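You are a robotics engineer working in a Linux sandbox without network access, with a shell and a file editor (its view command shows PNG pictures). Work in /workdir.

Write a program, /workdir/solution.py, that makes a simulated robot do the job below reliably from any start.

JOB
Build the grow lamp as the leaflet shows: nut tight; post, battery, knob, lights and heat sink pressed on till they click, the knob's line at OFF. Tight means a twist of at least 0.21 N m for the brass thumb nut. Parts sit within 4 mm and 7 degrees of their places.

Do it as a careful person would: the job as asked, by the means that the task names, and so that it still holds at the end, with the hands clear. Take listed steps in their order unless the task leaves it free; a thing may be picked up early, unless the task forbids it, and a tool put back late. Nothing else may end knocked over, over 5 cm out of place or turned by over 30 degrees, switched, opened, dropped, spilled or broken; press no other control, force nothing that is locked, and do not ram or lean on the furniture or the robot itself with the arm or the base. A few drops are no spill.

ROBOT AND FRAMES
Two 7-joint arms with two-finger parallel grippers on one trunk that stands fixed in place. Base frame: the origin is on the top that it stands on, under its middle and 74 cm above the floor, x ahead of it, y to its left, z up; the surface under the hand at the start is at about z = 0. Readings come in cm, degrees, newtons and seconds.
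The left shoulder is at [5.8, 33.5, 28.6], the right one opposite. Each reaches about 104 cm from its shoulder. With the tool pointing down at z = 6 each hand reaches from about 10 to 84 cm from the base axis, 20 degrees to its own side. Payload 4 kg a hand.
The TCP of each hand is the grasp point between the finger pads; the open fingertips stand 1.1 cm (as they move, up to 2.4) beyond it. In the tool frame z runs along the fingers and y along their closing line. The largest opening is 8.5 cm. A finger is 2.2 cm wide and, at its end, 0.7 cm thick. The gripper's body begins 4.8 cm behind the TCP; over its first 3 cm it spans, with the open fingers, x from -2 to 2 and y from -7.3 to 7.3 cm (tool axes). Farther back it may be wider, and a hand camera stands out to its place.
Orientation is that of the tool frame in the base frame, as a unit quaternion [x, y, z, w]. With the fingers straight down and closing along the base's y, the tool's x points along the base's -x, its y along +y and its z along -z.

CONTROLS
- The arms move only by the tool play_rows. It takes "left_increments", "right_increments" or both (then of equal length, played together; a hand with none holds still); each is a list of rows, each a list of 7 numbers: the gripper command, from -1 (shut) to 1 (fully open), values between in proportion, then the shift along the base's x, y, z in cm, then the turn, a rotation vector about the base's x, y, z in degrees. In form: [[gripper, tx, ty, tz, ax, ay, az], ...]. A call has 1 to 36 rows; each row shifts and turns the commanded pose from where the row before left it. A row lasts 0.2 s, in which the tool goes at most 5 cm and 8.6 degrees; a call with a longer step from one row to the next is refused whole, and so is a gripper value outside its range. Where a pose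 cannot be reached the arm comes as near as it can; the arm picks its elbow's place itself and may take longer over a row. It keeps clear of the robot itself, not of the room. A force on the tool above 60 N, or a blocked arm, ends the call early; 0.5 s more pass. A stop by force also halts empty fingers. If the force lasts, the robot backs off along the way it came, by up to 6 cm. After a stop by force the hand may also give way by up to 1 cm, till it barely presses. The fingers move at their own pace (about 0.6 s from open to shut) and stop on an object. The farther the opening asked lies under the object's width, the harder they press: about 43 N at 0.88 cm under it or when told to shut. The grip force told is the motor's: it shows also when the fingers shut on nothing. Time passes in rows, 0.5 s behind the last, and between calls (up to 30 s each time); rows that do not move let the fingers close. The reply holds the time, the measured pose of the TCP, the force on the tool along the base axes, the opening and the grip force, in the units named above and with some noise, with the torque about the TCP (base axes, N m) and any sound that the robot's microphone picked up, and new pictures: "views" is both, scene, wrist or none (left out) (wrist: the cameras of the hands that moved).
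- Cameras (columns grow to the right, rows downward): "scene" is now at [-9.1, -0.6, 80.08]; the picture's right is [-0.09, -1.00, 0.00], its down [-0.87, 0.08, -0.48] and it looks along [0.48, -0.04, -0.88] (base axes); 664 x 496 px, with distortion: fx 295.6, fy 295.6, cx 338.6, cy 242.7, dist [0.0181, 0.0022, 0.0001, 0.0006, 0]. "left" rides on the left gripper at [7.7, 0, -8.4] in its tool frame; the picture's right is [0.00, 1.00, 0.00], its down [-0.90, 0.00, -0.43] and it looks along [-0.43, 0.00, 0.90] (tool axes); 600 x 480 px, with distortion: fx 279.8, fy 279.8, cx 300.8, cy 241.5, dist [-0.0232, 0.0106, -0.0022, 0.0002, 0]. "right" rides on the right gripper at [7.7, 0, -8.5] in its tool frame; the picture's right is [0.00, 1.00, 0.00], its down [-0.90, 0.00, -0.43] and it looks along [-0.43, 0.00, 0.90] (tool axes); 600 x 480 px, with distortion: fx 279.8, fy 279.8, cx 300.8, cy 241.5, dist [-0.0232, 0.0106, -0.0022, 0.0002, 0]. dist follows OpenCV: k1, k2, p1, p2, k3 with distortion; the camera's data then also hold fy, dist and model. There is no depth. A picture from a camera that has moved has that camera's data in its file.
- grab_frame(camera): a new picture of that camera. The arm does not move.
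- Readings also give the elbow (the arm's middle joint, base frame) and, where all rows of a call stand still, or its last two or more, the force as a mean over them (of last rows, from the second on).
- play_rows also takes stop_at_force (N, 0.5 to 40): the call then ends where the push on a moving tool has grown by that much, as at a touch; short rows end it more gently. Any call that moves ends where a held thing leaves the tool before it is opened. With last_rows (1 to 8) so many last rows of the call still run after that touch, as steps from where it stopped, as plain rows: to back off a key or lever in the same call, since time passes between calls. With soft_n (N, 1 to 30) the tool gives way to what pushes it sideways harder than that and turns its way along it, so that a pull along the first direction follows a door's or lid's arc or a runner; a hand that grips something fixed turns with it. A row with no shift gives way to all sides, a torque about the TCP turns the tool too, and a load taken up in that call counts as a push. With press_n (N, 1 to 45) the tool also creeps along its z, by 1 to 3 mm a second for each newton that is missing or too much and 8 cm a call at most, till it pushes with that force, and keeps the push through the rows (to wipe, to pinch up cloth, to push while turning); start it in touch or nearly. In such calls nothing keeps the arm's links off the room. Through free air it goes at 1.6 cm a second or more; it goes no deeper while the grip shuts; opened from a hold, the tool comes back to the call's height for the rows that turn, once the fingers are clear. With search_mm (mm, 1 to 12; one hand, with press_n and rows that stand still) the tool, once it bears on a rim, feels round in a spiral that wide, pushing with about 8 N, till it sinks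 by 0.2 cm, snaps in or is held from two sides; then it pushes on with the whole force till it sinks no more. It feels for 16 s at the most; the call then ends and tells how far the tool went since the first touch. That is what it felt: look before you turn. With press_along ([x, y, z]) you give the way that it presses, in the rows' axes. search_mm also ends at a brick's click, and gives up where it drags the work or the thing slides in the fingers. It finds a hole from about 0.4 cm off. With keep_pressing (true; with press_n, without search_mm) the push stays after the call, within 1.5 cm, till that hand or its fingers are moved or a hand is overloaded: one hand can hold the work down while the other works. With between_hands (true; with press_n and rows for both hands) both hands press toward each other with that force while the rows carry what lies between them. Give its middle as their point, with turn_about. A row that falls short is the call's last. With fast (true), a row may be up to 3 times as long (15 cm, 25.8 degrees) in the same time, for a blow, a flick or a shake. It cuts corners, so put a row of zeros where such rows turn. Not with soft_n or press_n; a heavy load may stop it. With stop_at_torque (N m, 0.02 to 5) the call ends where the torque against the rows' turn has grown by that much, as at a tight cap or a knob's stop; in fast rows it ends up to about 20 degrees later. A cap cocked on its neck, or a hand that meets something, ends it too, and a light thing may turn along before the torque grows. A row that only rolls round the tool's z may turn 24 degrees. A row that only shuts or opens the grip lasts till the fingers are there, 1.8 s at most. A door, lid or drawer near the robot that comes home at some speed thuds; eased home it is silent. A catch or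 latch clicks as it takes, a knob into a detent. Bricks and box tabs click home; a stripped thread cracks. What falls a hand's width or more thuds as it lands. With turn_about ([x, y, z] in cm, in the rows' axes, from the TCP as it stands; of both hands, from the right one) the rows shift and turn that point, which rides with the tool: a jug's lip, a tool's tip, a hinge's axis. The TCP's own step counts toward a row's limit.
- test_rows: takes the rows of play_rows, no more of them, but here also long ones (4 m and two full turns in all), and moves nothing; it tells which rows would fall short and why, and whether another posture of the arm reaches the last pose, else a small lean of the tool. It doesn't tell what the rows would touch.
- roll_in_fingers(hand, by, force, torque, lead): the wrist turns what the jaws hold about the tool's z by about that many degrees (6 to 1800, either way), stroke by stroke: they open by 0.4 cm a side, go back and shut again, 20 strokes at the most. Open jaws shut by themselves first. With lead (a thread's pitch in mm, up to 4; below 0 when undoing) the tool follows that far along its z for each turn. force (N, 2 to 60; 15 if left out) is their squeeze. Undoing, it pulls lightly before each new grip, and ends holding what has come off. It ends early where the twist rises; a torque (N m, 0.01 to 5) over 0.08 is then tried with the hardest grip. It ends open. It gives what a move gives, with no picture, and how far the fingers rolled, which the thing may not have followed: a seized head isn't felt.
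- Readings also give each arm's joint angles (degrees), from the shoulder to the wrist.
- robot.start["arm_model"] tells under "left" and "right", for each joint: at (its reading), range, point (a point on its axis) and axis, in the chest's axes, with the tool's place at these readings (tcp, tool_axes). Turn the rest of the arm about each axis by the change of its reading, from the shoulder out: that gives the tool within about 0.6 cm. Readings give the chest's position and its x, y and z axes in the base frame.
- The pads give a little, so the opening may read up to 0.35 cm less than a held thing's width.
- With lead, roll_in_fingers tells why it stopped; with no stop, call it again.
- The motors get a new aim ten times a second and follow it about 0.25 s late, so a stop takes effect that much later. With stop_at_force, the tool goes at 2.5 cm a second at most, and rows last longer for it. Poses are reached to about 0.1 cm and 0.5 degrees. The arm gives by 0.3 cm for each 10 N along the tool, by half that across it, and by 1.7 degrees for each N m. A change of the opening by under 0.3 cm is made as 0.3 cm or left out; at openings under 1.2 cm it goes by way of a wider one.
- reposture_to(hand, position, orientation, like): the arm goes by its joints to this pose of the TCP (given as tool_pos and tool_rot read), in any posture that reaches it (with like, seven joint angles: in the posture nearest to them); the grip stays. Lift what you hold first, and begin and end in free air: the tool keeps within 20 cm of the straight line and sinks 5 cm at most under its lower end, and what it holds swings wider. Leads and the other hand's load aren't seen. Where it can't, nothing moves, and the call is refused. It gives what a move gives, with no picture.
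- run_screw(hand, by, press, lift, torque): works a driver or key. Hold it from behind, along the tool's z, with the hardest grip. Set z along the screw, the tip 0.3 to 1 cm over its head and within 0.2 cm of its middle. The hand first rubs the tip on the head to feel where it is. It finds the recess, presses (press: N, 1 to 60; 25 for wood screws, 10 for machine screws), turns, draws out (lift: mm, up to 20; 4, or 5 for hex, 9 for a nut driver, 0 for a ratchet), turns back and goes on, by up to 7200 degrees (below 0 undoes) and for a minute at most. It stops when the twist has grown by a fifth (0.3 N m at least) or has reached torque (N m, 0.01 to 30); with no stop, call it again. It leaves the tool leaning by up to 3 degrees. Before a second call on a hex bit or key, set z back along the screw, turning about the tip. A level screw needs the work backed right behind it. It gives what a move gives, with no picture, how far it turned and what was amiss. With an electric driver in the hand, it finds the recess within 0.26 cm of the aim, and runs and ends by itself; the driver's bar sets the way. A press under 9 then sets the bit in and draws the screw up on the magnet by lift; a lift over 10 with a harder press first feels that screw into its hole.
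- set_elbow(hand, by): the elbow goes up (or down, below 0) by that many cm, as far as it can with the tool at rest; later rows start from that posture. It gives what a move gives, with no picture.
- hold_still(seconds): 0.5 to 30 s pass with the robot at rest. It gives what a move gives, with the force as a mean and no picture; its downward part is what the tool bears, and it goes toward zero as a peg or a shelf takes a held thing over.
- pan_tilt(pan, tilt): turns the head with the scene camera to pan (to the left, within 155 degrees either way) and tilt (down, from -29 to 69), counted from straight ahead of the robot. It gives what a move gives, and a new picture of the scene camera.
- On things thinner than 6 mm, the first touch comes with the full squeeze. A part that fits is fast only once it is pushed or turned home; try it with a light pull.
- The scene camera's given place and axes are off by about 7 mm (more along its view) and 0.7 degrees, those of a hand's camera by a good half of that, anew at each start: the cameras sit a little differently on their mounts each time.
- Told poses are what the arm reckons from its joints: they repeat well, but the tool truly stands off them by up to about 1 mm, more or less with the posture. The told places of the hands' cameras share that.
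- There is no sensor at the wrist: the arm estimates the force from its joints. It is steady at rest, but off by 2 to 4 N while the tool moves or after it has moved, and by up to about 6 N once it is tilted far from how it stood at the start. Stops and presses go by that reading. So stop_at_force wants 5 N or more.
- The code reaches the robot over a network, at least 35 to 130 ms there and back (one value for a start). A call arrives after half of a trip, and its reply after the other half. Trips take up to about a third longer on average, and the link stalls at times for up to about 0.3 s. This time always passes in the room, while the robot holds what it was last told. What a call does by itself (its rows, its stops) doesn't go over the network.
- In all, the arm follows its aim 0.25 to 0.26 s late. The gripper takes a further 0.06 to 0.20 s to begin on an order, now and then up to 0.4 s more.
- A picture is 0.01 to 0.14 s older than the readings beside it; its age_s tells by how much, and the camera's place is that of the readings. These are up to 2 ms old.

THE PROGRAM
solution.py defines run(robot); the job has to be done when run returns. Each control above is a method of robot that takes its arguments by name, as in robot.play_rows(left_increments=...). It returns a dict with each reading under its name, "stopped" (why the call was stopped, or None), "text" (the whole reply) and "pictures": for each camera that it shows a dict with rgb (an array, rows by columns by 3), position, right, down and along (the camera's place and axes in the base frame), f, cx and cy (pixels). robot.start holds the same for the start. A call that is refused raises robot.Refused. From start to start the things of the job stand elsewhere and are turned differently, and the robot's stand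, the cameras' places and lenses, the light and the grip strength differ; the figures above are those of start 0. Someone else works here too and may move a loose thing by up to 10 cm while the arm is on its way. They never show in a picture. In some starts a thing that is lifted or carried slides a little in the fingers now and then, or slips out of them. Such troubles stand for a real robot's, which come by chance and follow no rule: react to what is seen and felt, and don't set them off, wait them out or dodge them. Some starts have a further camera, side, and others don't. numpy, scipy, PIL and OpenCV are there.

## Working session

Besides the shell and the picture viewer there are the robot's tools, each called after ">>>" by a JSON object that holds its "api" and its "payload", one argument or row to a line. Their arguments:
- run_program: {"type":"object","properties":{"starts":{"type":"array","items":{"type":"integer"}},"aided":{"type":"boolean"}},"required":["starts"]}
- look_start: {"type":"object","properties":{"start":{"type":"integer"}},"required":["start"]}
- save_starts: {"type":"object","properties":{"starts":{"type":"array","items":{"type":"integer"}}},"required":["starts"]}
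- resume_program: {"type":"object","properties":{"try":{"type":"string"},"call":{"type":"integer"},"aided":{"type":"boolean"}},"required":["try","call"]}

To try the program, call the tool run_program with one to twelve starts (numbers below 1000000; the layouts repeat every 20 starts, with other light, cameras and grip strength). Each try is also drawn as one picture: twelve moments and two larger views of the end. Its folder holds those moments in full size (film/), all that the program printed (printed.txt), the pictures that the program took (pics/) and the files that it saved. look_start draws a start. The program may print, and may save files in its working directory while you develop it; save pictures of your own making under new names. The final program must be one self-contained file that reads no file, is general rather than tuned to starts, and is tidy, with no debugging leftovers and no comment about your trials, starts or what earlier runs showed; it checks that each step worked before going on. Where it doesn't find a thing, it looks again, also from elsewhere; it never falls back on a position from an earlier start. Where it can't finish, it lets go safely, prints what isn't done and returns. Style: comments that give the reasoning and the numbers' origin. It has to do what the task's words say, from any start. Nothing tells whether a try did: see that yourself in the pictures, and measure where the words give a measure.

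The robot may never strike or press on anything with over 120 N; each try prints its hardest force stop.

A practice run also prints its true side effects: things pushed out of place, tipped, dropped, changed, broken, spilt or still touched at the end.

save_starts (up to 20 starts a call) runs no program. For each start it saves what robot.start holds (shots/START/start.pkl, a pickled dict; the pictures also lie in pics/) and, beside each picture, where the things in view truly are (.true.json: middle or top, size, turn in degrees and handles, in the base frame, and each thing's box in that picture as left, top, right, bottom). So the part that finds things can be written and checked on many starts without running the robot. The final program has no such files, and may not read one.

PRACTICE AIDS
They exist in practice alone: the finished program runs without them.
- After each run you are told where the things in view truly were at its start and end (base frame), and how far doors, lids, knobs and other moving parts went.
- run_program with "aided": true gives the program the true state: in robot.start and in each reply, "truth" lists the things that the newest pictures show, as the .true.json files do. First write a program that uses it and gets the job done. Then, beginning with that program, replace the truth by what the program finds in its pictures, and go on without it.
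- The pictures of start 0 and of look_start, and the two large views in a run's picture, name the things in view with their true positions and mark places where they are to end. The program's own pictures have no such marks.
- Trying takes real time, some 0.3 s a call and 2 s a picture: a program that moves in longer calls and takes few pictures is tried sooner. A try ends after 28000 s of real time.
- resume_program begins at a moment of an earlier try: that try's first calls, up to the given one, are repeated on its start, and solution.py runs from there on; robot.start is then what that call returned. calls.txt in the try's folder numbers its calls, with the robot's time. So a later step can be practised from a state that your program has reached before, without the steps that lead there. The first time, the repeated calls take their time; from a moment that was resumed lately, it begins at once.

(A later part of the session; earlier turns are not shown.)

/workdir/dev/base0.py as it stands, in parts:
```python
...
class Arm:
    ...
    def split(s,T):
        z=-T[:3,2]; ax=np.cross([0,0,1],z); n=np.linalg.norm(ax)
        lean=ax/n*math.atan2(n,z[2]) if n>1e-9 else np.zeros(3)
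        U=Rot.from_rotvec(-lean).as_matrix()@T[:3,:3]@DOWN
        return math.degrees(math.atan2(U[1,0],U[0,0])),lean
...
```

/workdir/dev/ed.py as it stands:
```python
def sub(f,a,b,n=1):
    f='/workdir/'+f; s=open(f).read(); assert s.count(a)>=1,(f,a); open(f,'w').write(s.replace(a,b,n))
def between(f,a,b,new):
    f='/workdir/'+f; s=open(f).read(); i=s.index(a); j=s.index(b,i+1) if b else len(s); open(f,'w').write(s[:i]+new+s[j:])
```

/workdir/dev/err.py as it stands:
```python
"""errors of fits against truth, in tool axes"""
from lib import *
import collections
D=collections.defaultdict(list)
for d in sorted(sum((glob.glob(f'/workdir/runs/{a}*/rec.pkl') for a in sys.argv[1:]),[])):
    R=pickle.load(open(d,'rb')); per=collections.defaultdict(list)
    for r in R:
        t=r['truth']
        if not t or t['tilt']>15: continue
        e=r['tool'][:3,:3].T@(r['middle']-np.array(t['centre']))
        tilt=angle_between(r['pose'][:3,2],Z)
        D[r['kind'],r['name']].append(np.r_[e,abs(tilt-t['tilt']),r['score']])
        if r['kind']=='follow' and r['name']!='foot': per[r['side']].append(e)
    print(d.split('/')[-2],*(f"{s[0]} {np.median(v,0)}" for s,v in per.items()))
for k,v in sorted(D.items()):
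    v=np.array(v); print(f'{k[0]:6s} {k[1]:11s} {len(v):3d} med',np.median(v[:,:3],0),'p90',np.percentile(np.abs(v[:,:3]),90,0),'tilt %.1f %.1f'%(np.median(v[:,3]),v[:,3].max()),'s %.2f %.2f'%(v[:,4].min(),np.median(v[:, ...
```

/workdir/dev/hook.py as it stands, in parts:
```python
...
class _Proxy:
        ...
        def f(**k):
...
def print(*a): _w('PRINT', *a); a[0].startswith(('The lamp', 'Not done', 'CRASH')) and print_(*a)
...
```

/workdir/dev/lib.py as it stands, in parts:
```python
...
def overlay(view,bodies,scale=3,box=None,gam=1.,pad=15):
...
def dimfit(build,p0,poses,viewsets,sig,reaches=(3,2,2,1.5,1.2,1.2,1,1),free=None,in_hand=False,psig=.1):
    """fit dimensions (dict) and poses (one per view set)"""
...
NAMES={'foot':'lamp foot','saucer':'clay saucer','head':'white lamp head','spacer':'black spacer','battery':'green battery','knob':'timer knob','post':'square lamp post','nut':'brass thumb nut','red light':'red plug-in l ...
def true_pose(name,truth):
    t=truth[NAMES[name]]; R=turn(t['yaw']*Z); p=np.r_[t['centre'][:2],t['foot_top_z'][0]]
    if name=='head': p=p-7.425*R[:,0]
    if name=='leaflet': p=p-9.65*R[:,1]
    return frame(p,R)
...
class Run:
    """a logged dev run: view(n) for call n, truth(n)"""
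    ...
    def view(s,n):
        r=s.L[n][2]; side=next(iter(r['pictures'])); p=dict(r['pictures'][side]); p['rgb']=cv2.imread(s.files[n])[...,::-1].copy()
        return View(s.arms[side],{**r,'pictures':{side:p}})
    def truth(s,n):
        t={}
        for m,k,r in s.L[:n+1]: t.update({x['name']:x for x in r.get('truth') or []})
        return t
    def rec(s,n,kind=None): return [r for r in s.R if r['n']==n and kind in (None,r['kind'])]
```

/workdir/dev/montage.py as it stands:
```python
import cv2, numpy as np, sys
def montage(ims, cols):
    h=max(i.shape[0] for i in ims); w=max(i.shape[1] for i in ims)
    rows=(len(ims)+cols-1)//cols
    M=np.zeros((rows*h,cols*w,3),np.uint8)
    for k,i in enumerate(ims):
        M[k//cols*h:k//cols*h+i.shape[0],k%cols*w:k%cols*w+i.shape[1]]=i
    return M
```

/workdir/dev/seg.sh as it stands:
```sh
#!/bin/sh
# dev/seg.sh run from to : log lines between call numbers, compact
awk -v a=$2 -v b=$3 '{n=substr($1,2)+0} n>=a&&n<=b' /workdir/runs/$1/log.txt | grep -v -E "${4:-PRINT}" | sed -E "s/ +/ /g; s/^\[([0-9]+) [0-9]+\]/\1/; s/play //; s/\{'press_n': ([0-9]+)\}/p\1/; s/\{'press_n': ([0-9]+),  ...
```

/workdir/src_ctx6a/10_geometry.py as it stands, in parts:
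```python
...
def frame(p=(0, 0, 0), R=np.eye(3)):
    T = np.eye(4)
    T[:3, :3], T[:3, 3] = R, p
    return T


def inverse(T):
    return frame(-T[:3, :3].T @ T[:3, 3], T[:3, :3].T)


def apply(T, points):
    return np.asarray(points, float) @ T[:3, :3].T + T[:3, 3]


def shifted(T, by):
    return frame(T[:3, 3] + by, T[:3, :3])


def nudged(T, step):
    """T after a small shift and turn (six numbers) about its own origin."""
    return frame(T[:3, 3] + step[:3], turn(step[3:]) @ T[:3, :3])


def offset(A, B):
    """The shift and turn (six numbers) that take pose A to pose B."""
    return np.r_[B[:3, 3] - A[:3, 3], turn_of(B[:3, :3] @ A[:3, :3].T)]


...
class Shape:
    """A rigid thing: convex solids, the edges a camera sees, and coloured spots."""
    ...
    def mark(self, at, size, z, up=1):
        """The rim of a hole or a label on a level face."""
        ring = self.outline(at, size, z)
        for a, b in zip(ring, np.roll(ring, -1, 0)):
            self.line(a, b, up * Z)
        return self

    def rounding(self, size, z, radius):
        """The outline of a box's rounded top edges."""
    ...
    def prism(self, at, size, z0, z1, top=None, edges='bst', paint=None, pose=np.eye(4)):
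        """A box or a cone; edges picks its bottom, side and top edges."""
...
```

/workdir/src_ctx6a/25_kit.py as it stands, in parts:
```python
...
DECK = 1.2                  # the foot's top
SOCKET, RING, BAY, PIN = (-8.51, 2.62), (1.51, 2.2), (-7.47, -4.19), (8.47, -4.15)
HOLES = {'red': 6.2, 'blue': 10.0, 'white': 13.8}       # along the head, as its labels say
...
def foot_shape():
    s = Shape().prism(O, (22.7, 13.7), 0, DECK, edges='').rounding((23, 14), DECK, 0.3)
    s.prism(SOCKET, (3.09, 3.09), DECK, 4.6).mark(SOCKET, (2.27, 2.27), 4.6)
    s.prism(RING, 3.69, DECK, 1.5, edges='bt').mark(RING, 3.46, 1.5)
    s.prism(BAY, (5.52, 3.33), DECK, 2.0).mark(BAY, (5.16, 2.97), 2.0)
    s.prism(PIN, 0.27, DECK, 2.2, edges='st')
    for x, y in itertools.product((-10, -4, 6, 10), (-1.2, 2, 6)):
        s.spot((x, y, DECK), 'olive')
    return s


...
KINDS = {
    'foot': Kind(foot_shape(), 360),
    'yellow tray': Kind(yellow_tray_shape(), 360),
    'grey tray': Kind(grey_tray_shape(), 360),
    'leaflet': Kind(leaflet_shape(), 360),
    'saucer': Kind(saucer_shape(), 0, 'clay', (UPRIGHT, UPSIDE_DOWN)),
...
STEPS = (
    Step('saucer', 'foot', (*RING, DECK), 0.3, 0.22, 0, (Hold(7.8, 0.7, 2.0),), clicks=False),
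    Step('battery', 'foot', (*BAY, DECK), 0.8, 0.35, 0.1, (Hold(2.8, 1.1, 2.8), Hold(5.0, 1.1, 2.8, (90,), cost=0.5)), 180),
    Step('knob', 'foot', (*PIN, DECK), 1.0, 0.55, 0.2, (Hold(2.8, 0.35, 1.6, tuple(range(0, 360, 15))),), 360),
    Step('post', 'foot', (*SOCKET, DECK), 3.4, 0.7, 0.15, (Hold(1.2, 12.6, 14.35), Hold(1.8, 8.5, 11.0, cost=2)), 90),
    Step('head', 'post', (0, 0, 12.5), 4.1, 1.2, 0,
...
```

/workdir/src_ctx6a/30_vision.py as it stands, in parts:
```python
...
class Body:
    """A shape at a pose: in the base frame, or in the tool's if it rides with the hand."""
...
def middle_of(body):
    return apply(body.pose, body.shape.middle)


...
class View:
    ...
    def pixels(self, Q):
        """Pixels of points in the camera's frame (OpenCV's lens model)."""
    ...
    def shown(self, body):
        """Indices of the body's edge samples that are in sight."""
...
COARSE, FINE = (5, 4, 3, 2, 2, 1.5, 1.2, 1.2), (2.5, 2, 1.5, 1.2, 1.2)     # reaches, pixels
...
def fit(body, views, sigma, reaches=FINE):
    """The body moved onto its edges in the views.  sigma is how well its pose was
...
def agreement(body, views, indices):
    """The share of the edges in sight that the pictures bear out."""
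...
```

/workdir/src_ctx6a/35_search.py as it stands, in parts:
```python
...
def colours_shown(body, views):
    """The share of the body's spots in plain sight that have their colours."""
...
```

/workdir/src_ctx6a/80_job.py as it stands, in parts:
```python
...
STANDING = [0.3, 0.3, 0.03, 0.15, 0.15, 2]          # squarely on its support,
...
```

```bash
cd /workdir; dev/seg.sh 019_start7 133 146; cat > dev/res.py <<'E'
from lib import *
import collections
D=collections.defaultdict(list)
for d in sorted(sum((glob.glob(f'/workdir/runs/{a}*/log.pkl') for a in sys.argv[1:]),[])):
    tr=Run(d.split('/')[-2]).truth(9999); f=true_pose('foot',tr); P={'foot':f}
    for st in STEPS:
        P[st.part]=P[st.on]@frame(st.seat); t=tr[NAMES[st.part]]
        D[st.part].append((np.array(t['centre'])-apply(P[st.part],KINDS[st.part].shape.middle))@f[:3,:3])
for k,v in D.items(): print(f'{k:12s}',np.mean(v,0),np.std(v,0))
print(tr['lamp foot'])
E
python dev/res.py 018 019; python dev/err.py 019 | cut -c1-150
```

```text
137 r {'press_n': 10.0} [34.25 1.33 20.31] F [-0.3 -1.1 9.5] w 0.0
138 r {'press_n': 10.0} [34.24 1.37 20.31] F [-0.5 -1.1 9.6] w 0.0
139 r {'press_n': 22.0} [34.34 1.5 20.3] F [-1.6 -1.7 21.6] w 0.0
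140 r {'press_n': 32.0} [34.34 1.48 20.28] F [-3.7 -3.5 32.9] w 0.0
141 r {'press_n': 40.0} [34.34 1.47 20.27] F [-5.1 -5.1 40.3] w 0.0
142 r {'press_n': 45.0} [34.33 1.48 20.27] F [-5.8 -6.1 44.1] w 0.0
143 r {} heard: snap [34.24 1.33 20.19] F [-8.7 -10.3 48.7] w 0.0
145 foot 1 ok [26.31 -3.24 2.29] y-133.4 t0.0 s0.60 T[26.4 -3.1 2.3] y-134 t0
145 post 1 ok [34.06 1.31 9.5] y46.2 t0.1 s0.75 T[34.1 1.3 9.5] y-44 t0
145 misfit [0.16 -0. 0.08 -0.36]
145 DONE post T[34.1 1.3 9.5] y-44 t0 cpu 55 mb 403
145 == PLAN head left direct cost 1.1 slant 0 open 4.5
saucer       [-0.04 -0.19  0.  ] [0.06 0.04 0.  ]
battery      [-0.04 -0.02  0.  ] [0.04 0.05 0.  ]
knob         [ 0.02 -0.06  0.  ] [0.03 0.06 0.  ]
post         [ 0.   -0.13  0.  ] [0.06 0.05 0.  ]
head         [ 0.01 -0.19  0.  ] [0.05 0.04 0.  ]
spacer       [-0.06 -0.06  0.  ] [0.06 0.06 0.  ]
nut          [ 0.02 -0.13  0.  ] [0.05 0.05 0.  ]
red light    [-0.   -0.17  0.03] [0.05 0.04 0.03]
blue light   [-0.01 -0.21  0.02] [0.06 0.08 0.  ]
white light  [ 0.   -0.22  0.04] [0.06 0.08 0.04]
heat sink    [-0.   -0.21  0.02] [0.05 0.08 0.  ]
{'name': 'lamp foot', 'centre': [26.4, -3.2, 2.3], 'size': [23.0, 14.0, 4.6], 'yaw': -134.0, 'tilt': 0, 'foot_top_z': [0.0, 4.6]}
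019_start0 l [-0.15 -0.17 -0.03] r [0.01 0.01 0.01]
019_start1 l [-0.05 -0.05 -0.03] r [ 0.07 -0.1   0.01]
019_start11 l [-0.11 -0.04 -0.02] r [-0.02  0.    0.  ]
019_start12 l [-0.07  0.03  0.01] r [ 0.03 -0.07  0.02]
019_start13 r [-0.07 -0.13  0.03] l [-0.12 -0.01 -0.02]
019_start14 r [-0.06  0.02 -0.01] l [-0.02  0.02  0.01]
019_start15 l [ 0.02 -0.04 -0.01] r [0.05 0.04 0.02]
019_start2 l [0.06 0.01 0.03] r [0.04 0.03 0.01]
019_start5 l [-0.07  0.12 -0.  ] r [-0.01  0.05 -0.  ]
019_start7 l [-0.02 -0.1   0.01] r [ 0.01 -0.05 -0.  ]
follow battery      40 med [ 0.02 -0.01  0.04] p90 [0.1  0.12 0.06] tilt 0.1 0.1 s 0.85 0.90
follow blue light   40 med [-0.    0.02  0.02] p90 [0.12 0.2  0.03] tilt 0.0 3.1 s 0.68 0.83
follow foot        177 med [-0.03  0.02  0.02] p90 [0.18 0.16 0.11] tilt 0.3 1.1 s 0.00 0.71
follow head        226 med [-0.03  0.01 -0.01] p90 [0.16 0.15 0.08] tilt 0.2 2.4 s 0.03 0.83
follow heat sink    40 med [-0.08 -0.01 -0.02] p90 [0.17 0.19 0.1 ] tilt 0.1 8.0 s 0.55 0.88
follow knob         40 med [-0.05 -0.02 -0.01] p90 [0.12 0.15 0.05] tilt 0.1 0.2 s 0.71 0.82
follow nut          40 med [ 0.   -0.07 -0.01] p90 [0.12 0.13 0.03] tilt 0.0 0.0 s 0.70 0.89
follow post         73 med [-0.03  0.02  0.01] p90 [0.14 0.15 0.03] tilt 0.1 0.3 s 0.23 0.74
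follow red light    40 med [-0.02 -0.02  0.02] p90 [0.13 0.17 0.04] tilt 0.0 3.0 s 0.71 0.84
follow saucer       41 med [ 0.   -0.04 -0.05] p90 [0.13 0.15 0.11] tilt 0.1 4.9 s 0.02 0.87
follow spacer       40 med [-0.01 -0.03  0.  ] p90 [0.1  0.12 0.1 ] tilt 0.0 3.0 s 0.66 0.83
follow white light  43 med [-0.   -0.05  0.02] p90 [0.1  0.16 0.06] tilt 0.0 6.6 s 0.33 0.80
held   battery      30 med [-0.03 -0.01  0.09] p90 [0.14 0.12 0.14] tilt 0.3 1.0 s 0.75 0.84
held   blue light   30 med [-0.07  0.01  0.07] p90 [0.19 0.17 0.12] tilt 0.3 1.0 s 0.30 0.72
held   head         35 med [-0.04 -0.01 -0.01] p90 [0.15 0.17 0.1 ] tilt 0.2 0.8 s 0.54 0.78
held   heat sink    30 med [-0.06  0.03 -0.03] p90 [0.2  0.16 0.17] tilt 0.3 2.3 s 0.57 0.86
held   knob         31 med [-0.04 -0.01  0.03] p90 [0.13 0.12 0.09] tilt 0.6 0.9 s 0.52 0.69
held   nut          30 med [-0.   -0.03 -0.  ] p90 [0.1  0.13 0.06] tilt 0.3 0.9 s 0.75 0.81
held   post         33 med [-0.04  0.03  0.05] p90 [0.11 0.18 0.11] tilt 0.2 0.7 s 0.65 0.72
held   red light    31 med [-0.09  0.01  0.07] p90 [0.21 0.14 0.13] tilt 0.2 0.9 s 0.65 0.75
held   saucer       30 med [ 0.   -0.05 -0.05] p90 [0.1  0.19 0.13] tilt 0.2 3.3 s 0.60 0.86
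held   spacer       30 med [ 0.01 -0.    0.01] p90 [0.12 0.13 0.07] tilt 0.2 0.9 s 0.67 0.77
held   white light  31 med [-0.06 -0.03  0.04] p90 [0.18 0.22 0.1 ] tilt 0.3 0.8 s 0.32 0.53
```

```bash
cd /workdir; cat > dev/m4.py <<'E'
from lib import *
def build(sx,sy,so,st,sm,rx,ry,ro,ri,rt,bx,by,bl,bw,bt,px,py,pt,L,W):
    s = Shape().prism(O, (L-.3, W-.3), 0, DECK, edges='').rounding((L, W), DECK, 0.3)
    s.prism((sx,sy), (so,so), DECK, st).mark((sx,sy), (sm,sm), st)
    s.prism((rx,ry), ro, DECK, rt, edges='bt').mark((rx,ry), ri, rt)
    s.prism((bx,by), (bl,bw), DECK, bt).mark((bx,by), (bl-.36,bw-.36), bt)
    s.prism((px,py), 0.27, DECK, pt, edges='st'); return s
p0=dict(sx=-8.51,sy=2.62,so=3.09,st=4.6,sm=2.27,rx=1.51,ry=2.2,ro=3.69,ri=3.46,rt=1.5,bx=-7.47,by=-4.19,bl=5.52,bw=3.33,bt=2.0,px=8.47,py=-4.15,pt=2.2,L=23,W=14)
if __name__=='__main__':
  poses,sets=[],[]
  for d in sorted(glob.glob('runs/019*')):
    R=Run(d.split('/')[-1]); ns=sorted(R.files); ns=ns[14:18]
    T=true_pose('foot',R.truth(ns[-1]))
    for side in ('left','right'):
        vs=[v for v in map(R.view,ns) if v.arm.side==side]
        if vs: poses.append(T); sets.append(vs)
  import io,contextlib
  f=io.StringIO()
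  with contextlib.redirect_stdout(f): p,B=dimfit(build,p0,poses,sets,np.array([.3,.3,.1,.2,.2,1]),psig=.2)
  L=f.getvalue().split('\n'); print(L[0]); print([l[-4:] for l in L[1:]])
  print(np.mean([offset(T,b.pose)[:3]@T[:3,:3] for T,b in zip(poses,B)],0))
  cv2.imwrite('view/a.png',np.hstack([cv2.resize(overlay(sets[i][0],[B[i]],700,gam=.6),(700,560)) for i in (0,14)]))
E
time python dev/m4.py
```

```text
sx=-8.503(3) sy=2.506(2) so=3.084(2) st=4.634(4) sm=2.264(3) rx=1.510(3) ry=2.124(2) ro=3.689(1) ri=3.477(1) rt=1.418(6) bx=-7.438(3) by=-4.128(2) bl=5.537(3) bw=3.355(2) bt=1.977(5) px=8.447(9) py=-4.184(6) pt=2.250(17) L=22.916(5) W=13.974(3)
['0.62', '0.68', '0.76', '0.80', '0.69', '0.73', '0.80', '0.81', '0.72', '0.63', '0.73', '0.82', '0.75', '0.80', '0.77', '0.76', '0.76', '0.78', '0.80', '0.78', '']
[-0.01  0.01  0.01]
real	0m9.241s
user	0m13.163s
sys	0m0.244s
```

View /workdir/view/a.png

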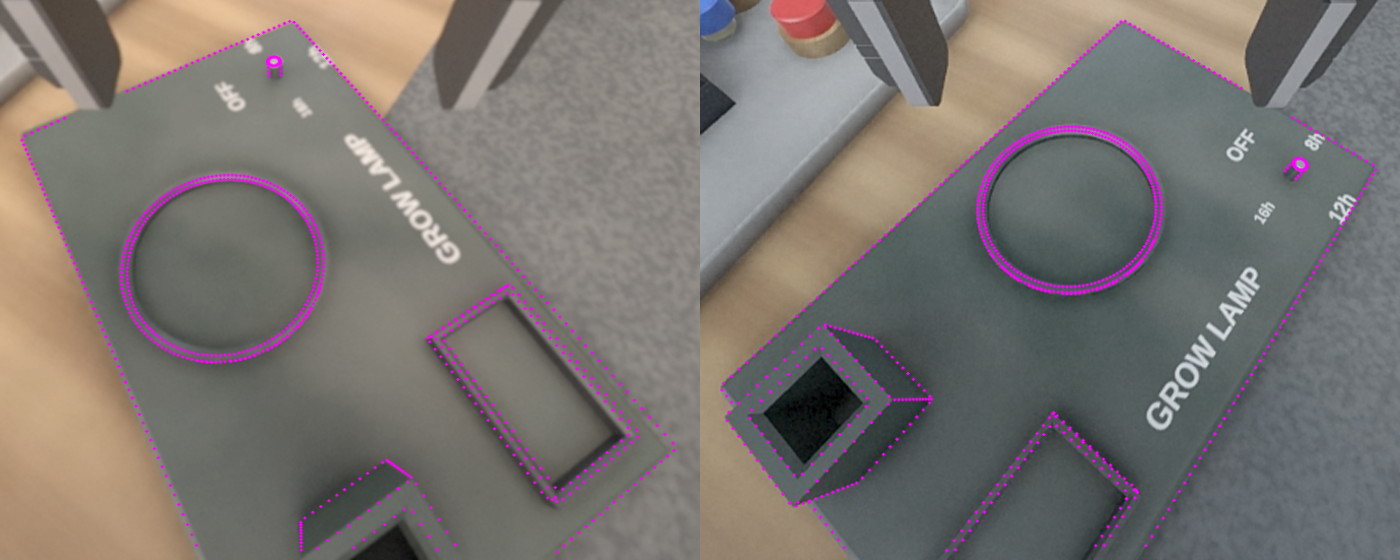

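```bash
cd /workdir; cat > dev/m5.py <<'E'
from m4 import *
poses,sets=[],[]
for d in sorted(glob.glob('runs/019*')):
    R=Run(d.split('/')[-1]); ns=sorted(R.files); ns=ns[14:18]
    T=true_pose('foot',R.truth(ns[-1]))
    for side in ('left','right'):
        vs=[v for v in map(R.view,ns) if v.arm.side==side]
        if vs: poses.append(T); sets.append(vs)
import io,contextlib
for ch in (dict(ro=3.6,ri=3.35,rt=1.5),dict(ro=3.7,ri=3.45,rt=1.5),dict(ro=3.8,ri=3.55,rt=1.5)):
  f=io.StringIO()
  with contextlib.redirect_stdout(f): p,B=dimfit(build,{**p0,**dict(sy=2.5,ry=2.0,bx=-7.5,by=-4.2,px=8.5,py=-4.2),**ch},poses,sets,np.array([.3,.3,.1,.2,.2,1]),psig=.2,reaches=(2,1.5,1.5,1.2,1.2,1,1,1,1,1))
  L=f.getvalue().split('\n'); print(L[0]); print(np.mean([b for b in [float(l[-4:]) for l in L[1:-1]]]))
ims=[]
for i,j in ((0,0),(4,1),(8,0),(14,0)):
    v=sets[i][j]; uv=v.pixels(apply(inverse(v.camera)@B[i].pose,[1.5,2,1.3])).astype(int); box=np.r_[np.maximum(uv-65,0),uv+65]
    a=v.lens['rgb'][box[1]:box[3],box[0]:box[2],::-1][::-1,::-1].astype(float); a=np.clip((a-np.median(a))*3+128,0,255).astype(np.uint8)
    ims.append(cv2.resize(a,(400,400),interpolation=cv2.INTER_CUBIC))
cv2.imwrite('view/a.png',np.hstack(ims))
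E
time python dev/m5.py
```

```text
sx=-8.478(3) sy=2.501(2) so=3.084(2) st=4.627(4) sm=2.269(2) rx=1.514(2) ry=1.993(2) ro=3.579(1) ri=3.337(1) rt=1.577(5) bx=-7.424(3) by=-4.127(2) bl=5.534(3) bw=3.358(2) bt=1.969(5) px=8.468(9) py=-4.175(6) pt=2.252(17) L=22.952(5) W=13.978(3)
0.7615000000000001
sx=-8.484(3) sy=2.492(2) so=3.081(2) st=4.625(4) sm=2.265(2) rx=1.520(2) ry=2.027(2) ro=3.734(1) ri=3.456(2) rt=1.275(5) bx=-7.421(3) by=-4.118(2) bl=5.532(3) bw=3.346(2) bt=1.976(5) px=8.450(9) py=-4.174(6) pt=2.251(17) L=22.942(5) W=13.959(3)
0.754
sx=-8.485(3) sy=2.499(2) so=3.086(2) st=4.632(4) sm=2.270(2) rx=1.498(2) ry=2.000(1) ro=3.740(1) ri=3.540(1) rt=1.726(5) bx=-7.426(3) by=-4.126(2) bl=5.537(3) bw=3.355(2) bt=1.975(5) px=8.462(9) py=-4.180(6) pt=2.252(17) L=22.954(5) W=13.977(3)
0.7695000000000001
real	0m27.101s
user	0m39.711s
sys	0m0.214s
```

View /workdir/view/a.png

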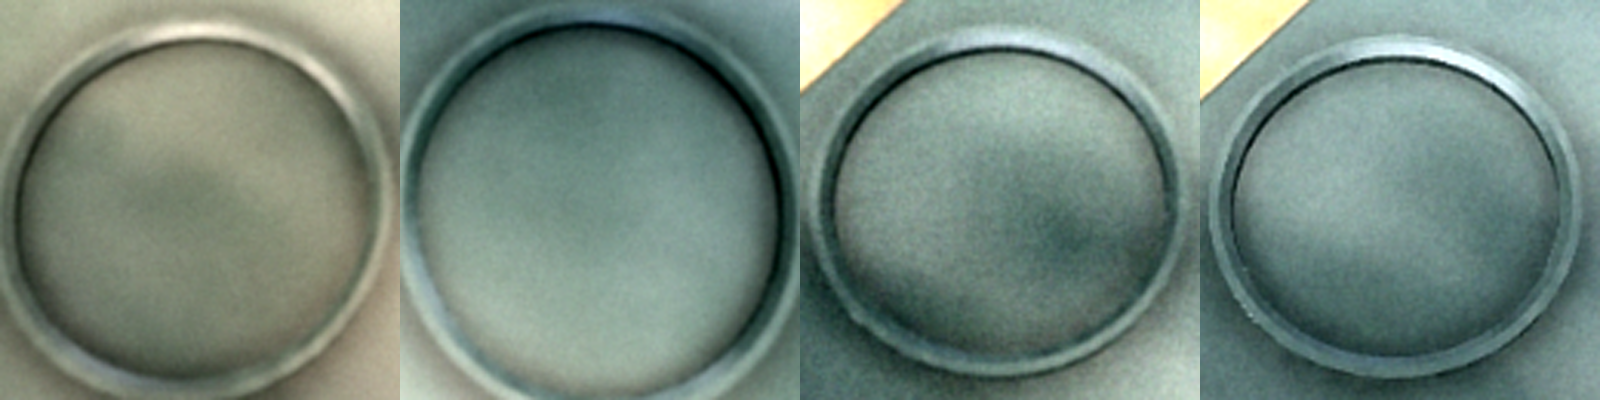

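```bash
cd /workdir; cat > dev/m5.py <<'E'
from lib import *
def build(sx,sy,so,st,sm,si,sz,rx,ry,ro,ri,rt,r2,rz,bx,by,bl,bw,bt,b1,b2,bz,px,py,pt,L,W):
    s = Shape().prism(O, (L-.3, W-.3), 0, DECK, edges='').rounding((L, W), DECK, 0.3)
    s.prism((sx,sy), (so,so), DECK, st).mark((sx,sy), (sm,sm), st)
    s.prism((rx,ry), ro, DECK, rz-.05, edges='b').mark((rx,ry), ro, rt).mark((rx,ry), ri, rt).mark((rx,ry), r2, rz)
    s.prism((bx,by), (bl,bw), DECK, bz-.05,edges='b').mark((bx,by), (bl,bw), bt).mark((bx,by), (bl-b1,bw-b1), bt).mark((bx,by), (bl-b2,bw-b2), bz)
    s.prism((px,py), 0.27, DECK, pt, edges='st'); return s
p0=dict(sx=-8.5,sy=2.5,so=3.09,st=4.6,sm=2.27,si=1.9,sz=4.3,rx=1.5,ry=2.0,ro=3.74,ri=3.54,rt=1.72,r2=3.3,rz=1.45,bx=-7.5,by=-4.2,bl=5.75,bw=3.55,bt=2.0,b1=.36,b2=.85,bz=1.75,px=8.5,py=-4.2,pt=2.2,L=23,W=14)
poses,sets=[],[]
for d in sorted(glob.glob('runs/019*')):
    R=Run(d.split('/')[-1]); ns=sorted(R.files); ns=ns[14:18]
    T=true_pose('foot',R.truth(ns[-1]))
    for side in ('left','right'):
        vs=[v for v in map(R.view,ns) if v.arm.side==side]
        if vs: poses.append(T); sets.append(vs)
import io,contextlib
for ch in (dict(),dict(bl=5.9,bw=3.7,b2=1.0,b1=.45)):
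  f=io.StringIO()
  with contextlib.redirect_stdout(f): p,B=dimfit(build,{**p0,**ch},poses,sets,np.array([.3,.3,.1,.2,.2,1]),psig=.2,reaches=(2,1.5,1.5,1.2,1.2,1,1,1,1,1))
  L=f.getvalue().split('\n'); print(L[0]); print(np.mean([b for b in [float(l[-4:]) for l in L[1:-1]]]))
ims=[]
for i,j in ((0,0),(4,1),(8,0),(14,1)):
    v=sets[i][j]; uv=v.pixels(apply(inverse(v.camera)@B[i].pose,[-7.5,-4.2,1.8])).astype(int); box=np.r_[np.maximum(uv-55,0),np.minimum(uv+55,[600,480])]
    a=v.lens['rgb'][box[1]:box[3],box[0]:box[2],::-1][::-1,::-1].astype(float); a=np.clip((a-np.median(a))*3+128,0,255).astype(np.uint8)
    ims.append(np.vstack([cv2.resize(a,(400,400),interpolation=cv2.INTER_CUBIC),cv2.resize(overlay(v,[B[i]],400,box=box,gam=.6),(400,400))]))
cv2.imwrite('view/a.png',np.hstack(ims))
E
time python dev/m5.py
```

```text
sx=-8.497(3) sy=2.494(2) so=3.085(2) st=4.621(4) sm=2.267(3) si=1.900(200) sz=4.300(200) rx=1.479(2) ry=2.001(1) ro=3.736(1) ri=3.537(1) rt=1.717(5) r2=3.343(1) rz=1.523(6) bx=-7.511(3) by=-4.201(2) bl=5.707(3) bw=3.515(3) bt=1.997(5) b1=0.356(3) b2=0.687(4) bz=1.496(7) px=8.446(9) py=-4.180(6) pt=2.231(17) L=22.894(5) W=13.966(3)
0.7515000000000001
sx=-8.490(3) sy=2.492(2) so=3.085(2) st=4.622(4) sm=2.269(2) si=1.900(200) sz=4.300(200) rx=1.490(2) ry=2.000(1) ro=3.739(1) ri=3.540(1) rt=1.708(5) r2=3.346(1) rz=1.514(6) bx=-7.498(3) by=-4.206(2) bl=5.707(3) bw=3.526(3) bt=2.000(5) b1=0.365(3) b2=0.666(4) bz=1.635(7) px=8.455(9) py=-4.179(6) pt=2.228(17) L=22.902(5) W=13.972(3)
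0.7570000000000001
real	0m26.132s
user	0m36.286s
sys	0m0.199s
```

View /workdir/view/a.png

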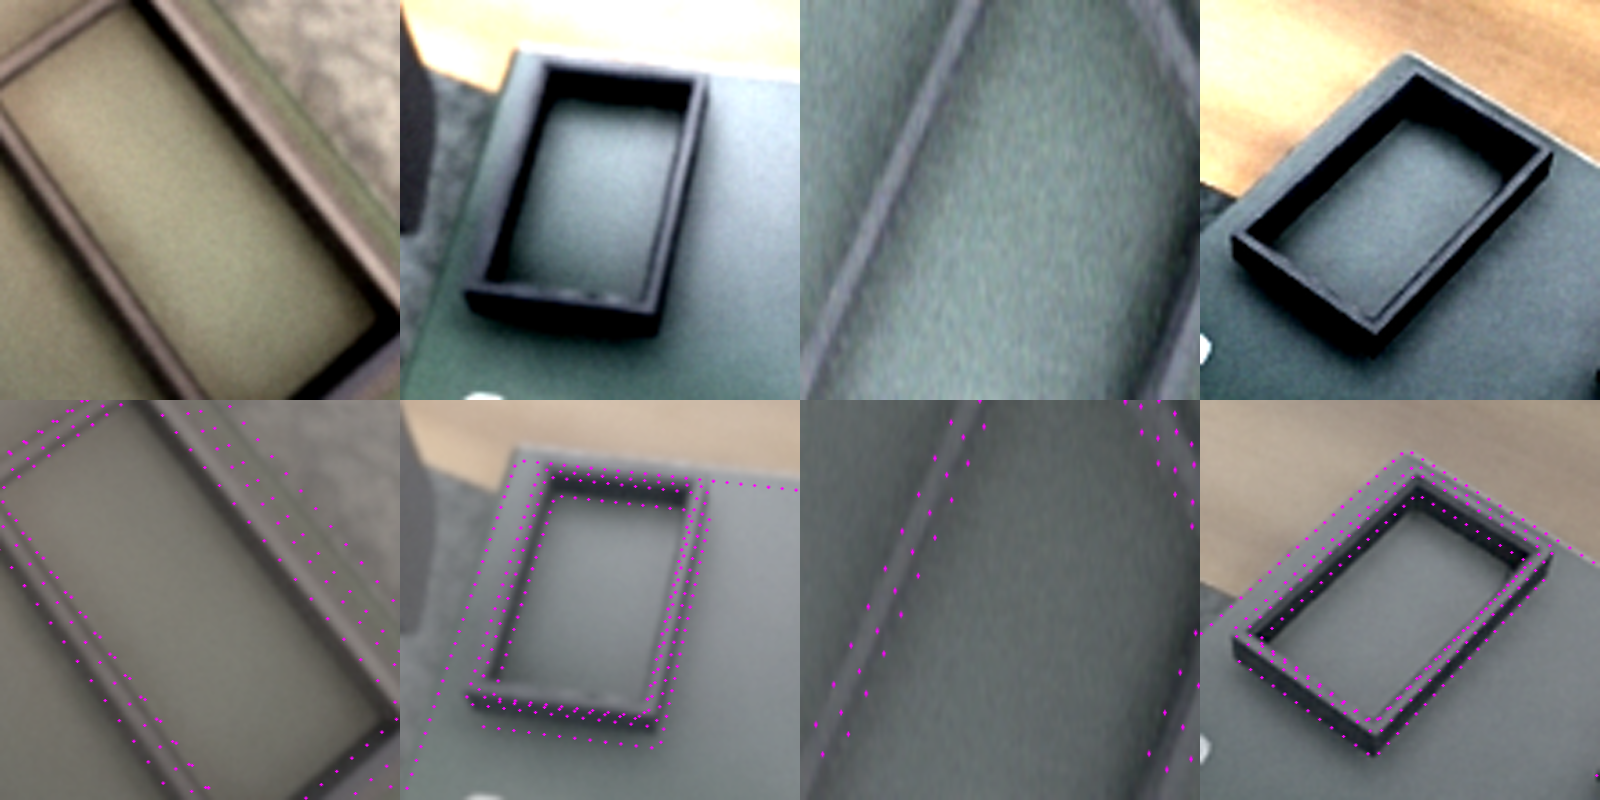

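```bash
cd /workdir; cat > dev/m6.py <<'E'
from lib import *
def build(v):
    s = Shape().prism(O, (22.7, 13.7), 0, DECK, edges='').rounding((23, 14), DECK, 0.3)
    s.prism((-8.5,2.5), (3.09, 3.09), DECK, 4.6).mark((-8.5,2.5), (2.27, 2.27), 4.6)
    R=(1.5,2.0);B=(-7.5,-4.2)
    if v&1: s.prism(R, 3.74, DECK, 1.45, edges='b').mark(R, 3.74, 1.72).mark(R, 3.54, 1.72).mark(R,3.34,1.52)
    else: s.prism(R, 3.74, DECK, 1.72, edges='bt').mark(R, 3.54, 1.72)
    if v&2:
        for at,size in (((2.715,0),(.27,3.5)),((-2.715,0),(.27,3.5)),((0,1.615),(5.7,.27)),((0,-1.615),(5.7,.27))): s.prism(np.add(B,at),size,DECK,2.0,edges='')
        s.prism(B,(5.7,3.5),DECK,DECK+.01,edges='b').mark(B,(5.7,3.5),2.0).mark(B,(5.16,2.96),2.0).mark(B,(5.16,2.96),DECK+.02)
    else: s.prism(B, (5.7, 3.5), DECK, 2.0).mark(B, (5.16, 2.96), 2.0)
    s.prism((8.5,-4.2), 0.27, DECK, 2.2, edges='st'); return s
shapes={'old':KINDS['foot'].shape,**{v:build(v) for v in range(4)}}
seats={'saucer':(1.5,2,1.2),'battery':(-7.5,-4.2,1.2),'knob':(8.5,-4.2,1.2),'post':(-8.5,2.5,1.2)}
rng=np.random.default_rng(0); D={}
for d in sorted(glob.glob('runs/019*')):
    R=Run(d.split('/')[-1]); done=[]
    for part in seats:
        hs=[r for r in R.R if r['kind']=='held' and r['name']==part][1:3]
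        vs=[R.view(h['n']) for h in hs]; tr=R.truth(hs[-1]['n']); T=true_pose('foot',tr)
        for v,h in zip(vs,hs): v.blockers=[Body(KINDS[part].shape,inverse(h['tool'])@h['pose'],True)]+[Body(KINDS[p].shape,T@frame(seats[p])) for p in done]
        done.append(part); starts=[nudged(T,np.r_[rng.normal(0,.15,2),0,0,0,rng.normal(0,.7)]) for _ in range(4)]
        for k,sh in shapes.items():
            B=[fit(Body(sh,S),vs,STANDING,COARSE) for S in starts]; P=np.array([apply(b.pose,seats[part]) for b in B])
            e=(P.mean(0)-apply(T,seats[part])-(hs[-1]['middle']-hs[-1]['truth']['centre']))@T[:3,:3]
            D.setdefault((part,k),[]).append(np.r_[np.linalg.norm(P.std(0)[:2]),e[:2],np.mean([b.score for b in B])])
for k,v in D.items(): v=np.array(v); print(k,'spread %.3f max %.2f'%(v[:,0].mean(),v[:,0].max()),'err',v[:,1:3].mean(0),v[:,1:3].std(0),'score %.2f %.2f'%(v[:,3].mean(),v[:,3].min()))
E
time python dev/m6.py
```

```text
('saucer', 'old') spread 0.095 max 0.19 err [0.02 0.01] [0.11 0.07] score 0.64 0.51
('saucer', 0) spread 0.094 max 0.19 err [0.03 0.04] [0.11 0.08] score 0.69 0.52
('saucer', 1) spread 0.093 max 0.19 err [0.03 0.04] [0.11 0.07] score 0.68 0.50
('saucer', 2) spread 0.093 max 0.19 err [0.03 0.04] [0.11 0.08] score 0.69 0.52
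('saucer', 3) spread 0.092 max 0.18 err [0.03 0.04] [0.11 0.07] score 0.68 0.50
('battery', 'old') spread 0.101 max 0.25 err [-0.01 -0.05] [0.05 0.06] score 0.68 0.60
('battery', 0) spread 0.114 max 0.26 err [-0.04  0.01] [0.06 0.06] score 0.70 0.65
('battery', 1) spread 0.113 max 0.26 err [-0.04  0.01] [0.06 0.06] score 0.70 0.65
('battery', 2) spread 0.113 max 0.25 err [-0.04  0.  ] [0.06 0.06] score 0.70 0.65
('battery', 3) spread 0.112 max 0.25 err [-0.04  0.  ] [0.06 0.06] score 0.71 0.65
('knob', 'old') spread 0.090 max 0.29 err [-0.01  0.01] [0.06 0.13] score 0.74 0.64
('knob', 0) spread 0.096 max 0.27 err [-0.01  0.02] [0.06 0.11] score 0.75 0.66
('knob', 1) spread 0.094 max 0.26 err [-0.01  0.02] [0.06 0.11] score 0.74 0.67
('knob', 2) spread 0.098 max 0.27 err [-0.01  0.01] [0.06 0.11] score 0.74 0.65
('knob', 3) spread 0.095 max 0.26 err [-0.01  0.02] [0.06 0.11] score 0.74 0.66
('post', 'old') spread 0.065 max 0.15 err [ 0.01 -0.  ] [0.09 0.09] score 0.71 0.65
('post', 0) spread 0.055 max 0.13 err [-0.    0.04] [0.09 0.07] score 0.74 0.70
('post', 1) spread 0.054 max 0.13 err [-0.    0.04] [0.08 0.07] score 0.74 0.69
('post', 2) spread 0.056 max 0.13 err [-0.    0.04] [0.09 0.07] score 0.74 0.70
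('post', 3) spread 0.055 max 0.13 err [-0.    0.04] [0.08 0.07] score 0.74 0.69
real	1m13.196s
user	1m12.185s
sys	0m0.175s
```

```bash
cd /workdir; python - <<'E'
s=open('dev/m6.py').read()
s=s.replace("shapes={'old':KINDS['foot'].shape,**{v:build(v) for v in range(4)}}","""S2,S3=build(2),build(3)
def multi(sh,S,vs,r=.2):
    return max((fit(Body(sh,shifted(S,np.r_[d,0])),vs,STANDING,COARSE) for d in ((0,0),(r,0),(-r,0),(0,r),(0,-r))),key=lambda b:b.score)
shapes={'plain':lambda S,vs:fit(Body(S2,S),vs,STANDING,COARSE),'wide':lambda S,vs:fit(Body(S2,S),vs,STANDING,(10,8,7,6)+COARSE),'twice':lambda S,vs:fit(fit(Body(S2,S),vs,STANDING,COARSE),vs,STANDING,COARSE),'multi':lambda S,vs:multi(S2,S,vs)}""")
s=s.replace("B=[fit(Body(sh,S),vs,STANDING,COARSE) for S in starts]","B=[sh(S,vs) for S in starts]")
open('dev/m7.py','w').write(s)
E
time python dev/m7.py
```

```text
('saucer', 'plain') spread 0.093 max 0.19 err [0.03 0.04] [0.11 0.08] score 0.69 0.52
('saucer', 'wide') spread 0.038 max 0.16 err [0.02 0.02] [0.05 0.09] score 0.74 0.60
('saucer', 'twice') spread 0.079 max 0.18 err [0.02 0.04] [0.1  0.07] score 0.72 0.56
('saucer', 'multi') spread 0.032 max 0.16 err [0.   0.04] [0.03 0.04] score 0.77 0.69
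('battery', 'plain') spread 0.113 max 0.25 err [-0.04  0.  ] [0.06 0.06] score 0.70 0.65
('battery', 'wide') spread 0.008 max 0.06 err [-0.03  0.02] [0.04 0.04] score 0.77 0.68
('battery', 'twice') spread 0.085 max 0.26 err [-0.05  0.01] [0.05 0.05] score 0.73 0.67
('battery', 'multi') spread 0.026 max 0.18 err [-0.03  0.01] [0.03 0.05] score 0.76 0.68
('knob', 'plain') spread 0.098 max 0.27 err [-0.01  0.01] [0.06 0.11] score 0.74 0.65
('knob', 'wide') spread 0.021 max 0.09 err [-0.01  0.06] [0.07 0.13] score 0.78 0.71
('knob', 'twice') spread 0.075 max 0.30 err [-0.02  0.02] [0.05 0.14] score 0.77 0.70
('knob', 'multi') spread 0.040 max 0.10 err [-0.    0.07] [0.04 0.11] score 0.79 0.74
('post', 'plain') spread 0.056 max 0.13 err [-0.    0.04] [0.09 0.07] score 0.74 0.70
('post', 'wide') spread 0.012 max 0.03 err [-0.01  0.04] [0.11 0.07] score 0.74 0.68
('post', 'twice') spread 0.046 max 0.13 err [-0.01  0.04] [0.09 0.06] score 0.75 0.70
('post', 'multi') spread 0.016 max 0.08 err [-0.04  0.04] [0.09 0.07] score 0.76 0.70
real	2m14.982s
user	2m11.626s
sys	0m0.178s
```

```bash
cd /workdir/dev; cat > e1.py <<'E'
from ed import *
sub('src/25_kit.py','(-8.51, 2.62), (1.51, 2.2), (-7.47, -4.19), (8.47, -4.15)','(-8.5, 2.5), (1.5, 2.0), (-7.5, -4.2), (8.5, -4.2)')
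sub('src/25_kit.py','''    s.prism(RING, 3.69, DECK, 1.5, edges='bt').mark(RING, 3.46, 1.5)
    s.prism(BAY, (5.52, 3.33), DECK, 2.0).mark(BAY, (5.16, 2.97), 2.0)
''','''    s.prism(RING, 3.74, DECK, 1.72, edges='bt').mark(RING, 3.54, 1.72)
    s.prism(BAY, (5.7, 3.5), DECK, 2.0).mark(BAY, (5.16, 2.96), 2.0)
''')
sub('src/25_kit.py',"(*RING, DECK), 0.3, 0.22, 0,","(*RING, DECK), 0.5, 0.22, 0,")
E
python e1.py; cat > t10.py <<'E'
"""convergence of follow fits on logged views: t10.py batch"""
from lib import *
import collections
def cases(pattern,kinds=('follow',),every=1):
    for d in sorted(glob.glob(f'/workdir/runs/{pattern}*')):
        R=Run(d.split('/')[-1]); ns=sorted(R.files)
        for i,r in enumerate(R.R):
            if r['kind'] not in kinds or not r['truth'] or i%every: continue
            k=ns.index(r['n']); vs=[R.view(n) for n in ns[k+1-r.get('views',1):k+1]]; tr=R.truth(r['n'])
            h=R.rec(r['n'],'held'); B={}
            for n in NAMES:
                if NAMES[n] in tr and tr[NAMES[n]]['tilt']<10 and not (h and h[0]['name']==n): B[n]=Body(KINDS[n].shape,true_pose(n,tr))
            if h: B[h[0]['name']]=Body(KINDS[h[0]['name']].shape,inverse(h[0]['tool'])@h[0]['pose'],True)
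            for v in vs: v.blockers=list(B.values())
            yield R,r,vs,B,bool(h)
if __name__=='__main__':
    rng=np.random.default_rng(0); D=collections.defaultdict(list); WIDE=(10,8,7,6)+COARSE
    for R,r,vs,B,held in cases(sys.argv[1],every=int(sys.argv[2])):
        if not r['ok'] or r['name']=='foot': continue
        sh=KINDS[r['name']].shape; S0=r['pose']
        starts=[nudged(S0,np.r_[rng.normal(0,.15,2),0,0,0,rng.normal(0,.7)]) for _ in range(3)]; row=[]
        res=[[fit(Body(sh,S),vs,STANDING,re) for S in starts] for re in (COARSE,WIDE)]
        res.append([max(a,b,key=lambda x:x.score) for a,b in zip(*res)])
        for Bs in res:
            P=np.array([middle_of(b) for b in Bs]); row+=[np.linalg.norm(P.std(0)[:2]),np.mean([b.score for b in Bs])]
        D[r['name'],held].append(row)
    for k,v in sorted(D.items()): v=np.array(v); print(k,len(v),'mean',v.mean(0),'max',v.max(0)[::2])
E
time python t10.py 019 3
```

```text
('battery', False) 19 mean [0.   0.91 0.   0.91 0.   0.91] max [0. 0. 0.]
('blue light', False) 15 mean [0.   0.84 0.   0.85 0.   0.85] max [0.02 0.02 0.01]
('head', False) 38 mean [0.04 0.84 0.01 0.87 0.01 0.87] max [0.19 0.17 0.17]
('head', True) 41 mean [0.03 0.81 0.01 0.83 0.01 0.83] max [0.26 0.19 0.19]
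('heat sink', False) 13 mean [0.07 0.77 0.02 0.85 0.02 0.85] max [0.16 0.16 0.16]
('knob', False) 11 mean [0.   0.83 0.   0.83 0.   0.83] max [0. 0. 0.]
('nut', False) 11 mean [0.   0.88 0.   0.88 0.   0.88] max [0. 0. 0.]
('post', False) 12 mean [0.01 0.73 0.01 0.73 0.01 0.73] max [0.09 0.05 0.09]
('post', True) 10 mean [0.02 0.73 0.   0.74 0.   0.74] max [0.14 0.   0.  ]
('red light', False) 14 mean [0.01 0.83 0.   0.84 0.   0.84] max [0.08 0.01 0.01]
('saucer', False) 11 mean [0.05 0.82 0.04 0.83 0.04 0.83] max [0.22 0.23 0.23]
('spacer', False) 14 mean [0.04 0.79 0.02 0.81 0.02 0.81] max [0.23 0.24 0.24]
('white light', False) 16 mean [0.   0.81 0.   0.81 0.   0.81] max [0.02 0.02 0.02]
real	1m8.541s
user	1m6.624s
sys	0m0.630s
```

```bash
cd /workdir; cat > dev/show.py <<'E'
"""show.py run:n[:name] ... : overlays of recorded fits"""
from lib import *
ims=[]
for a in sys.argv[1:]:
    run,n,*nm=a.split(':'); R=Run(run); n=int(n); rs=[r for r in R.rec(n) if not nm or r['name'].startswith(nm[0])]; r=rs[-1]; v=R.view(n)
    b=Body(KINDS[r['name']].shape,r['pose']) if r['kind']!='held' else Body(KINDS[r['name']].shape,inverse(r['tool'])@r['pose'],True)
    uv=v.pixels(apply(inverse(v.camera)@r['pose'],b.shape.corners)); c=(uv.min(0)+uv.max(0))/2; h=min(np.ptp(uv,axis=0).max()/2+22,239); c=np.clip(c,h,[600-h,480-h]); box=np.r_[c-h,c+h].astype(int)
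    ims.append(cv2.resize(overlay(v,[b],320,box=box),(320,320))); print(a,r['name'],f"s{r['score']:.2f} edges {agreement(b,[v],[v.shown(b)]):.2f} colours {colours_shown(b,[v]):.2f}")
ims+=[0*ims[0]]*(-len(ims)%min(4,len(ims)))
cv2.imwrite('/workdir/view/a.png',np.vstack([np.hstack(ims[i:i+4]) for i in range(0,len(ims),4)]))
E
dev/seg.sh 019_start12 236 252 'PRINT|head'; dev/seg.sh 019_start15 235 270 'PRINT|head'; python dev/show.py 019_start12:241 019_start15:237 019_start15:247 019_start5:271:head
```

```text
236 blue light 1 ok [39.86 1.17 15.17] y-121.6 t0.0 s0.79 T[39.9 1.2 15.2] y148 t0
236 misfit [0.05 -0.01 0.01 0.]
236 DONE blue light T[39.9 1.2 15.2] y148 t0 cpu 63 mb 381
236 == PLAN white light right direct cost 1.9 slant 10 open 4.4
239 white light 1 ok [27.67 -43.5 1.08] y3.7 t0.0 s0.88 T[27.6 -43.6 1.1] y-18 t0
241 white light 1 FAIL [27.65 -43.48 1.08] y3.7 t0.0 s0.33 T[27.6 -43.6 1.1] y-18 t0
242 !! SETBACK in grip it is not between the fingers
242 == PLAN white light right direct cost 1.9 slant 10 open 4.4
244 white light 1 ok [27.64 -43.47 1.09] y3.7 t0.0 s0.87 T[27.6 -43.6 1.1] y-18 t0
246 white light 1 ok [27.59 -43.45 1.07] y3.7 t0.0 s0.67 T[27.6 -43.6 1.1] y-18 t0
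246 white light 2 ok [27.62 -43.46 1.09] y3.8 t0.0 s0.75 T[27.6 -43.6 1.1] y-18 t0
249 held [27.51 -43.4 2.08] y3.6 t0.2 s0.32 tool [0.07 -0.02 2.28] T[27.6 -43.4 2.1] y-18 t0
251 held [37.39 -3.17 18.04] y-76.3 t0.2 s0.45 tool [0.07 -0.05 2.29] T[37.4 -3.4 18.1] y-98 t1
235 blue light 1 ok [32.31 -15.71 15.18] y58.6 t0.0 s0.76 T[32.2 -15.7 15.2] y70 t0
235 misfit [0.05 -0. 0.02 0.]
235 DONE blue light T[32.2 -15.7 15.2] y70 t0 cpu 61 mb 386
235 == PLAN white light right DETOUR cost 7.6 slant 47 open 4.4
237 white light 1 FAIL [28.14 -51.48 1.66] y15.3 t93.1 s0.42 T[28.2 -51.7 1.7] y-160 t90
243 search white light 3 [28.28 -51.77 1.69] y20.5 t90.0 s0.54 | [28.35 -51.99 1.19] y-0.2 t0.0 s0.47 T[28.2 -51.7 1.7] y-160 t90
243 again white light T[28.2 -51.7 1.7] y-160 t90 cpu 70 mb 386
243 == PLAN white light right DETOUR cost 7.6 slant 47 open 4.4
245 white light 1 ok [28.15 -51.51 1.67] y15.9 t93.5 s0.49 T[28.2 -51.7 1.7] y-160 t90
247 white light 1 FAIL [28.3 -51.96 1.63] y17.2 t90.0 s0.17 T[28.2 -51.7 1.7] y-160 t90
248 !! SETBACK in grip it is not between the fingers
248 == PLAN white light right DETOUR cost 7.1 slant 36 open 4.4
250 white light 1 FAIL [28.2 -51.65 1.69] y14.5 t90.0 s0.41 T[28.2 -51.7 1.7] y-160 t90
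254 repo r {} [20.83 -59.77 27.0] F [1.1 1.8 -0.4] w 4.49
258 search white light 3 [28.29 -51.78 1.7] y19.9 t90.0 s0.54 | [28.4 -52.02 1.24] y-0.1 t0.0 s0.45 T[28.2 -51.7 1.7] y-160 t90
258 again white light T[28.2 -51.7 1.7] y-160 t90 cpu 87 mb 386
258 == PLAN white light right DETOUR cost 3.9 slant 21 open 4.4
260 white light 1 ok [28.2 -51.71 1.7] y20.1 t90.0 s0.80 T[28.2 -51.7 1.7] y-160 t90
262 white light 1 ok [28.23 -51.7 1.68] y20.2 t90.0 s0.84 T[28.2 -51.7 1.7] y-160 t90
262 white light 2 ok [28.22 -51.7 1.67] y20.2 t90.0 s0.82 T[28.2 -51.7 1.7] y-160 t90
265 held [28.18 -51.68 2.67] y20.6 t90.5 s0.64 tool [0.6 0.05 2.26] T[28.2 -51.7 2.7] y-160 t90
267 held [40.99 -22. 3.27] y10.6 t89.9 s0.69 tool [0.59 0.05 2.27] T[41.0 -22.0 3.3] y-170 t89
269 r {'press_n': 6.0} [41.19 -23.19 3.35] F [2.0 1.3 4.7] w 2.6
019_start12:241 white light s0.33 edges 0.84 colours 0.16
019_start15:237 white light s0.42 edges 0.75 colours 0.19
019_start15:247 white light s0.17 edges 0.61 colours 0.03
019_start5:271:head head s0.40 edges 0.43 colours 0.04
```

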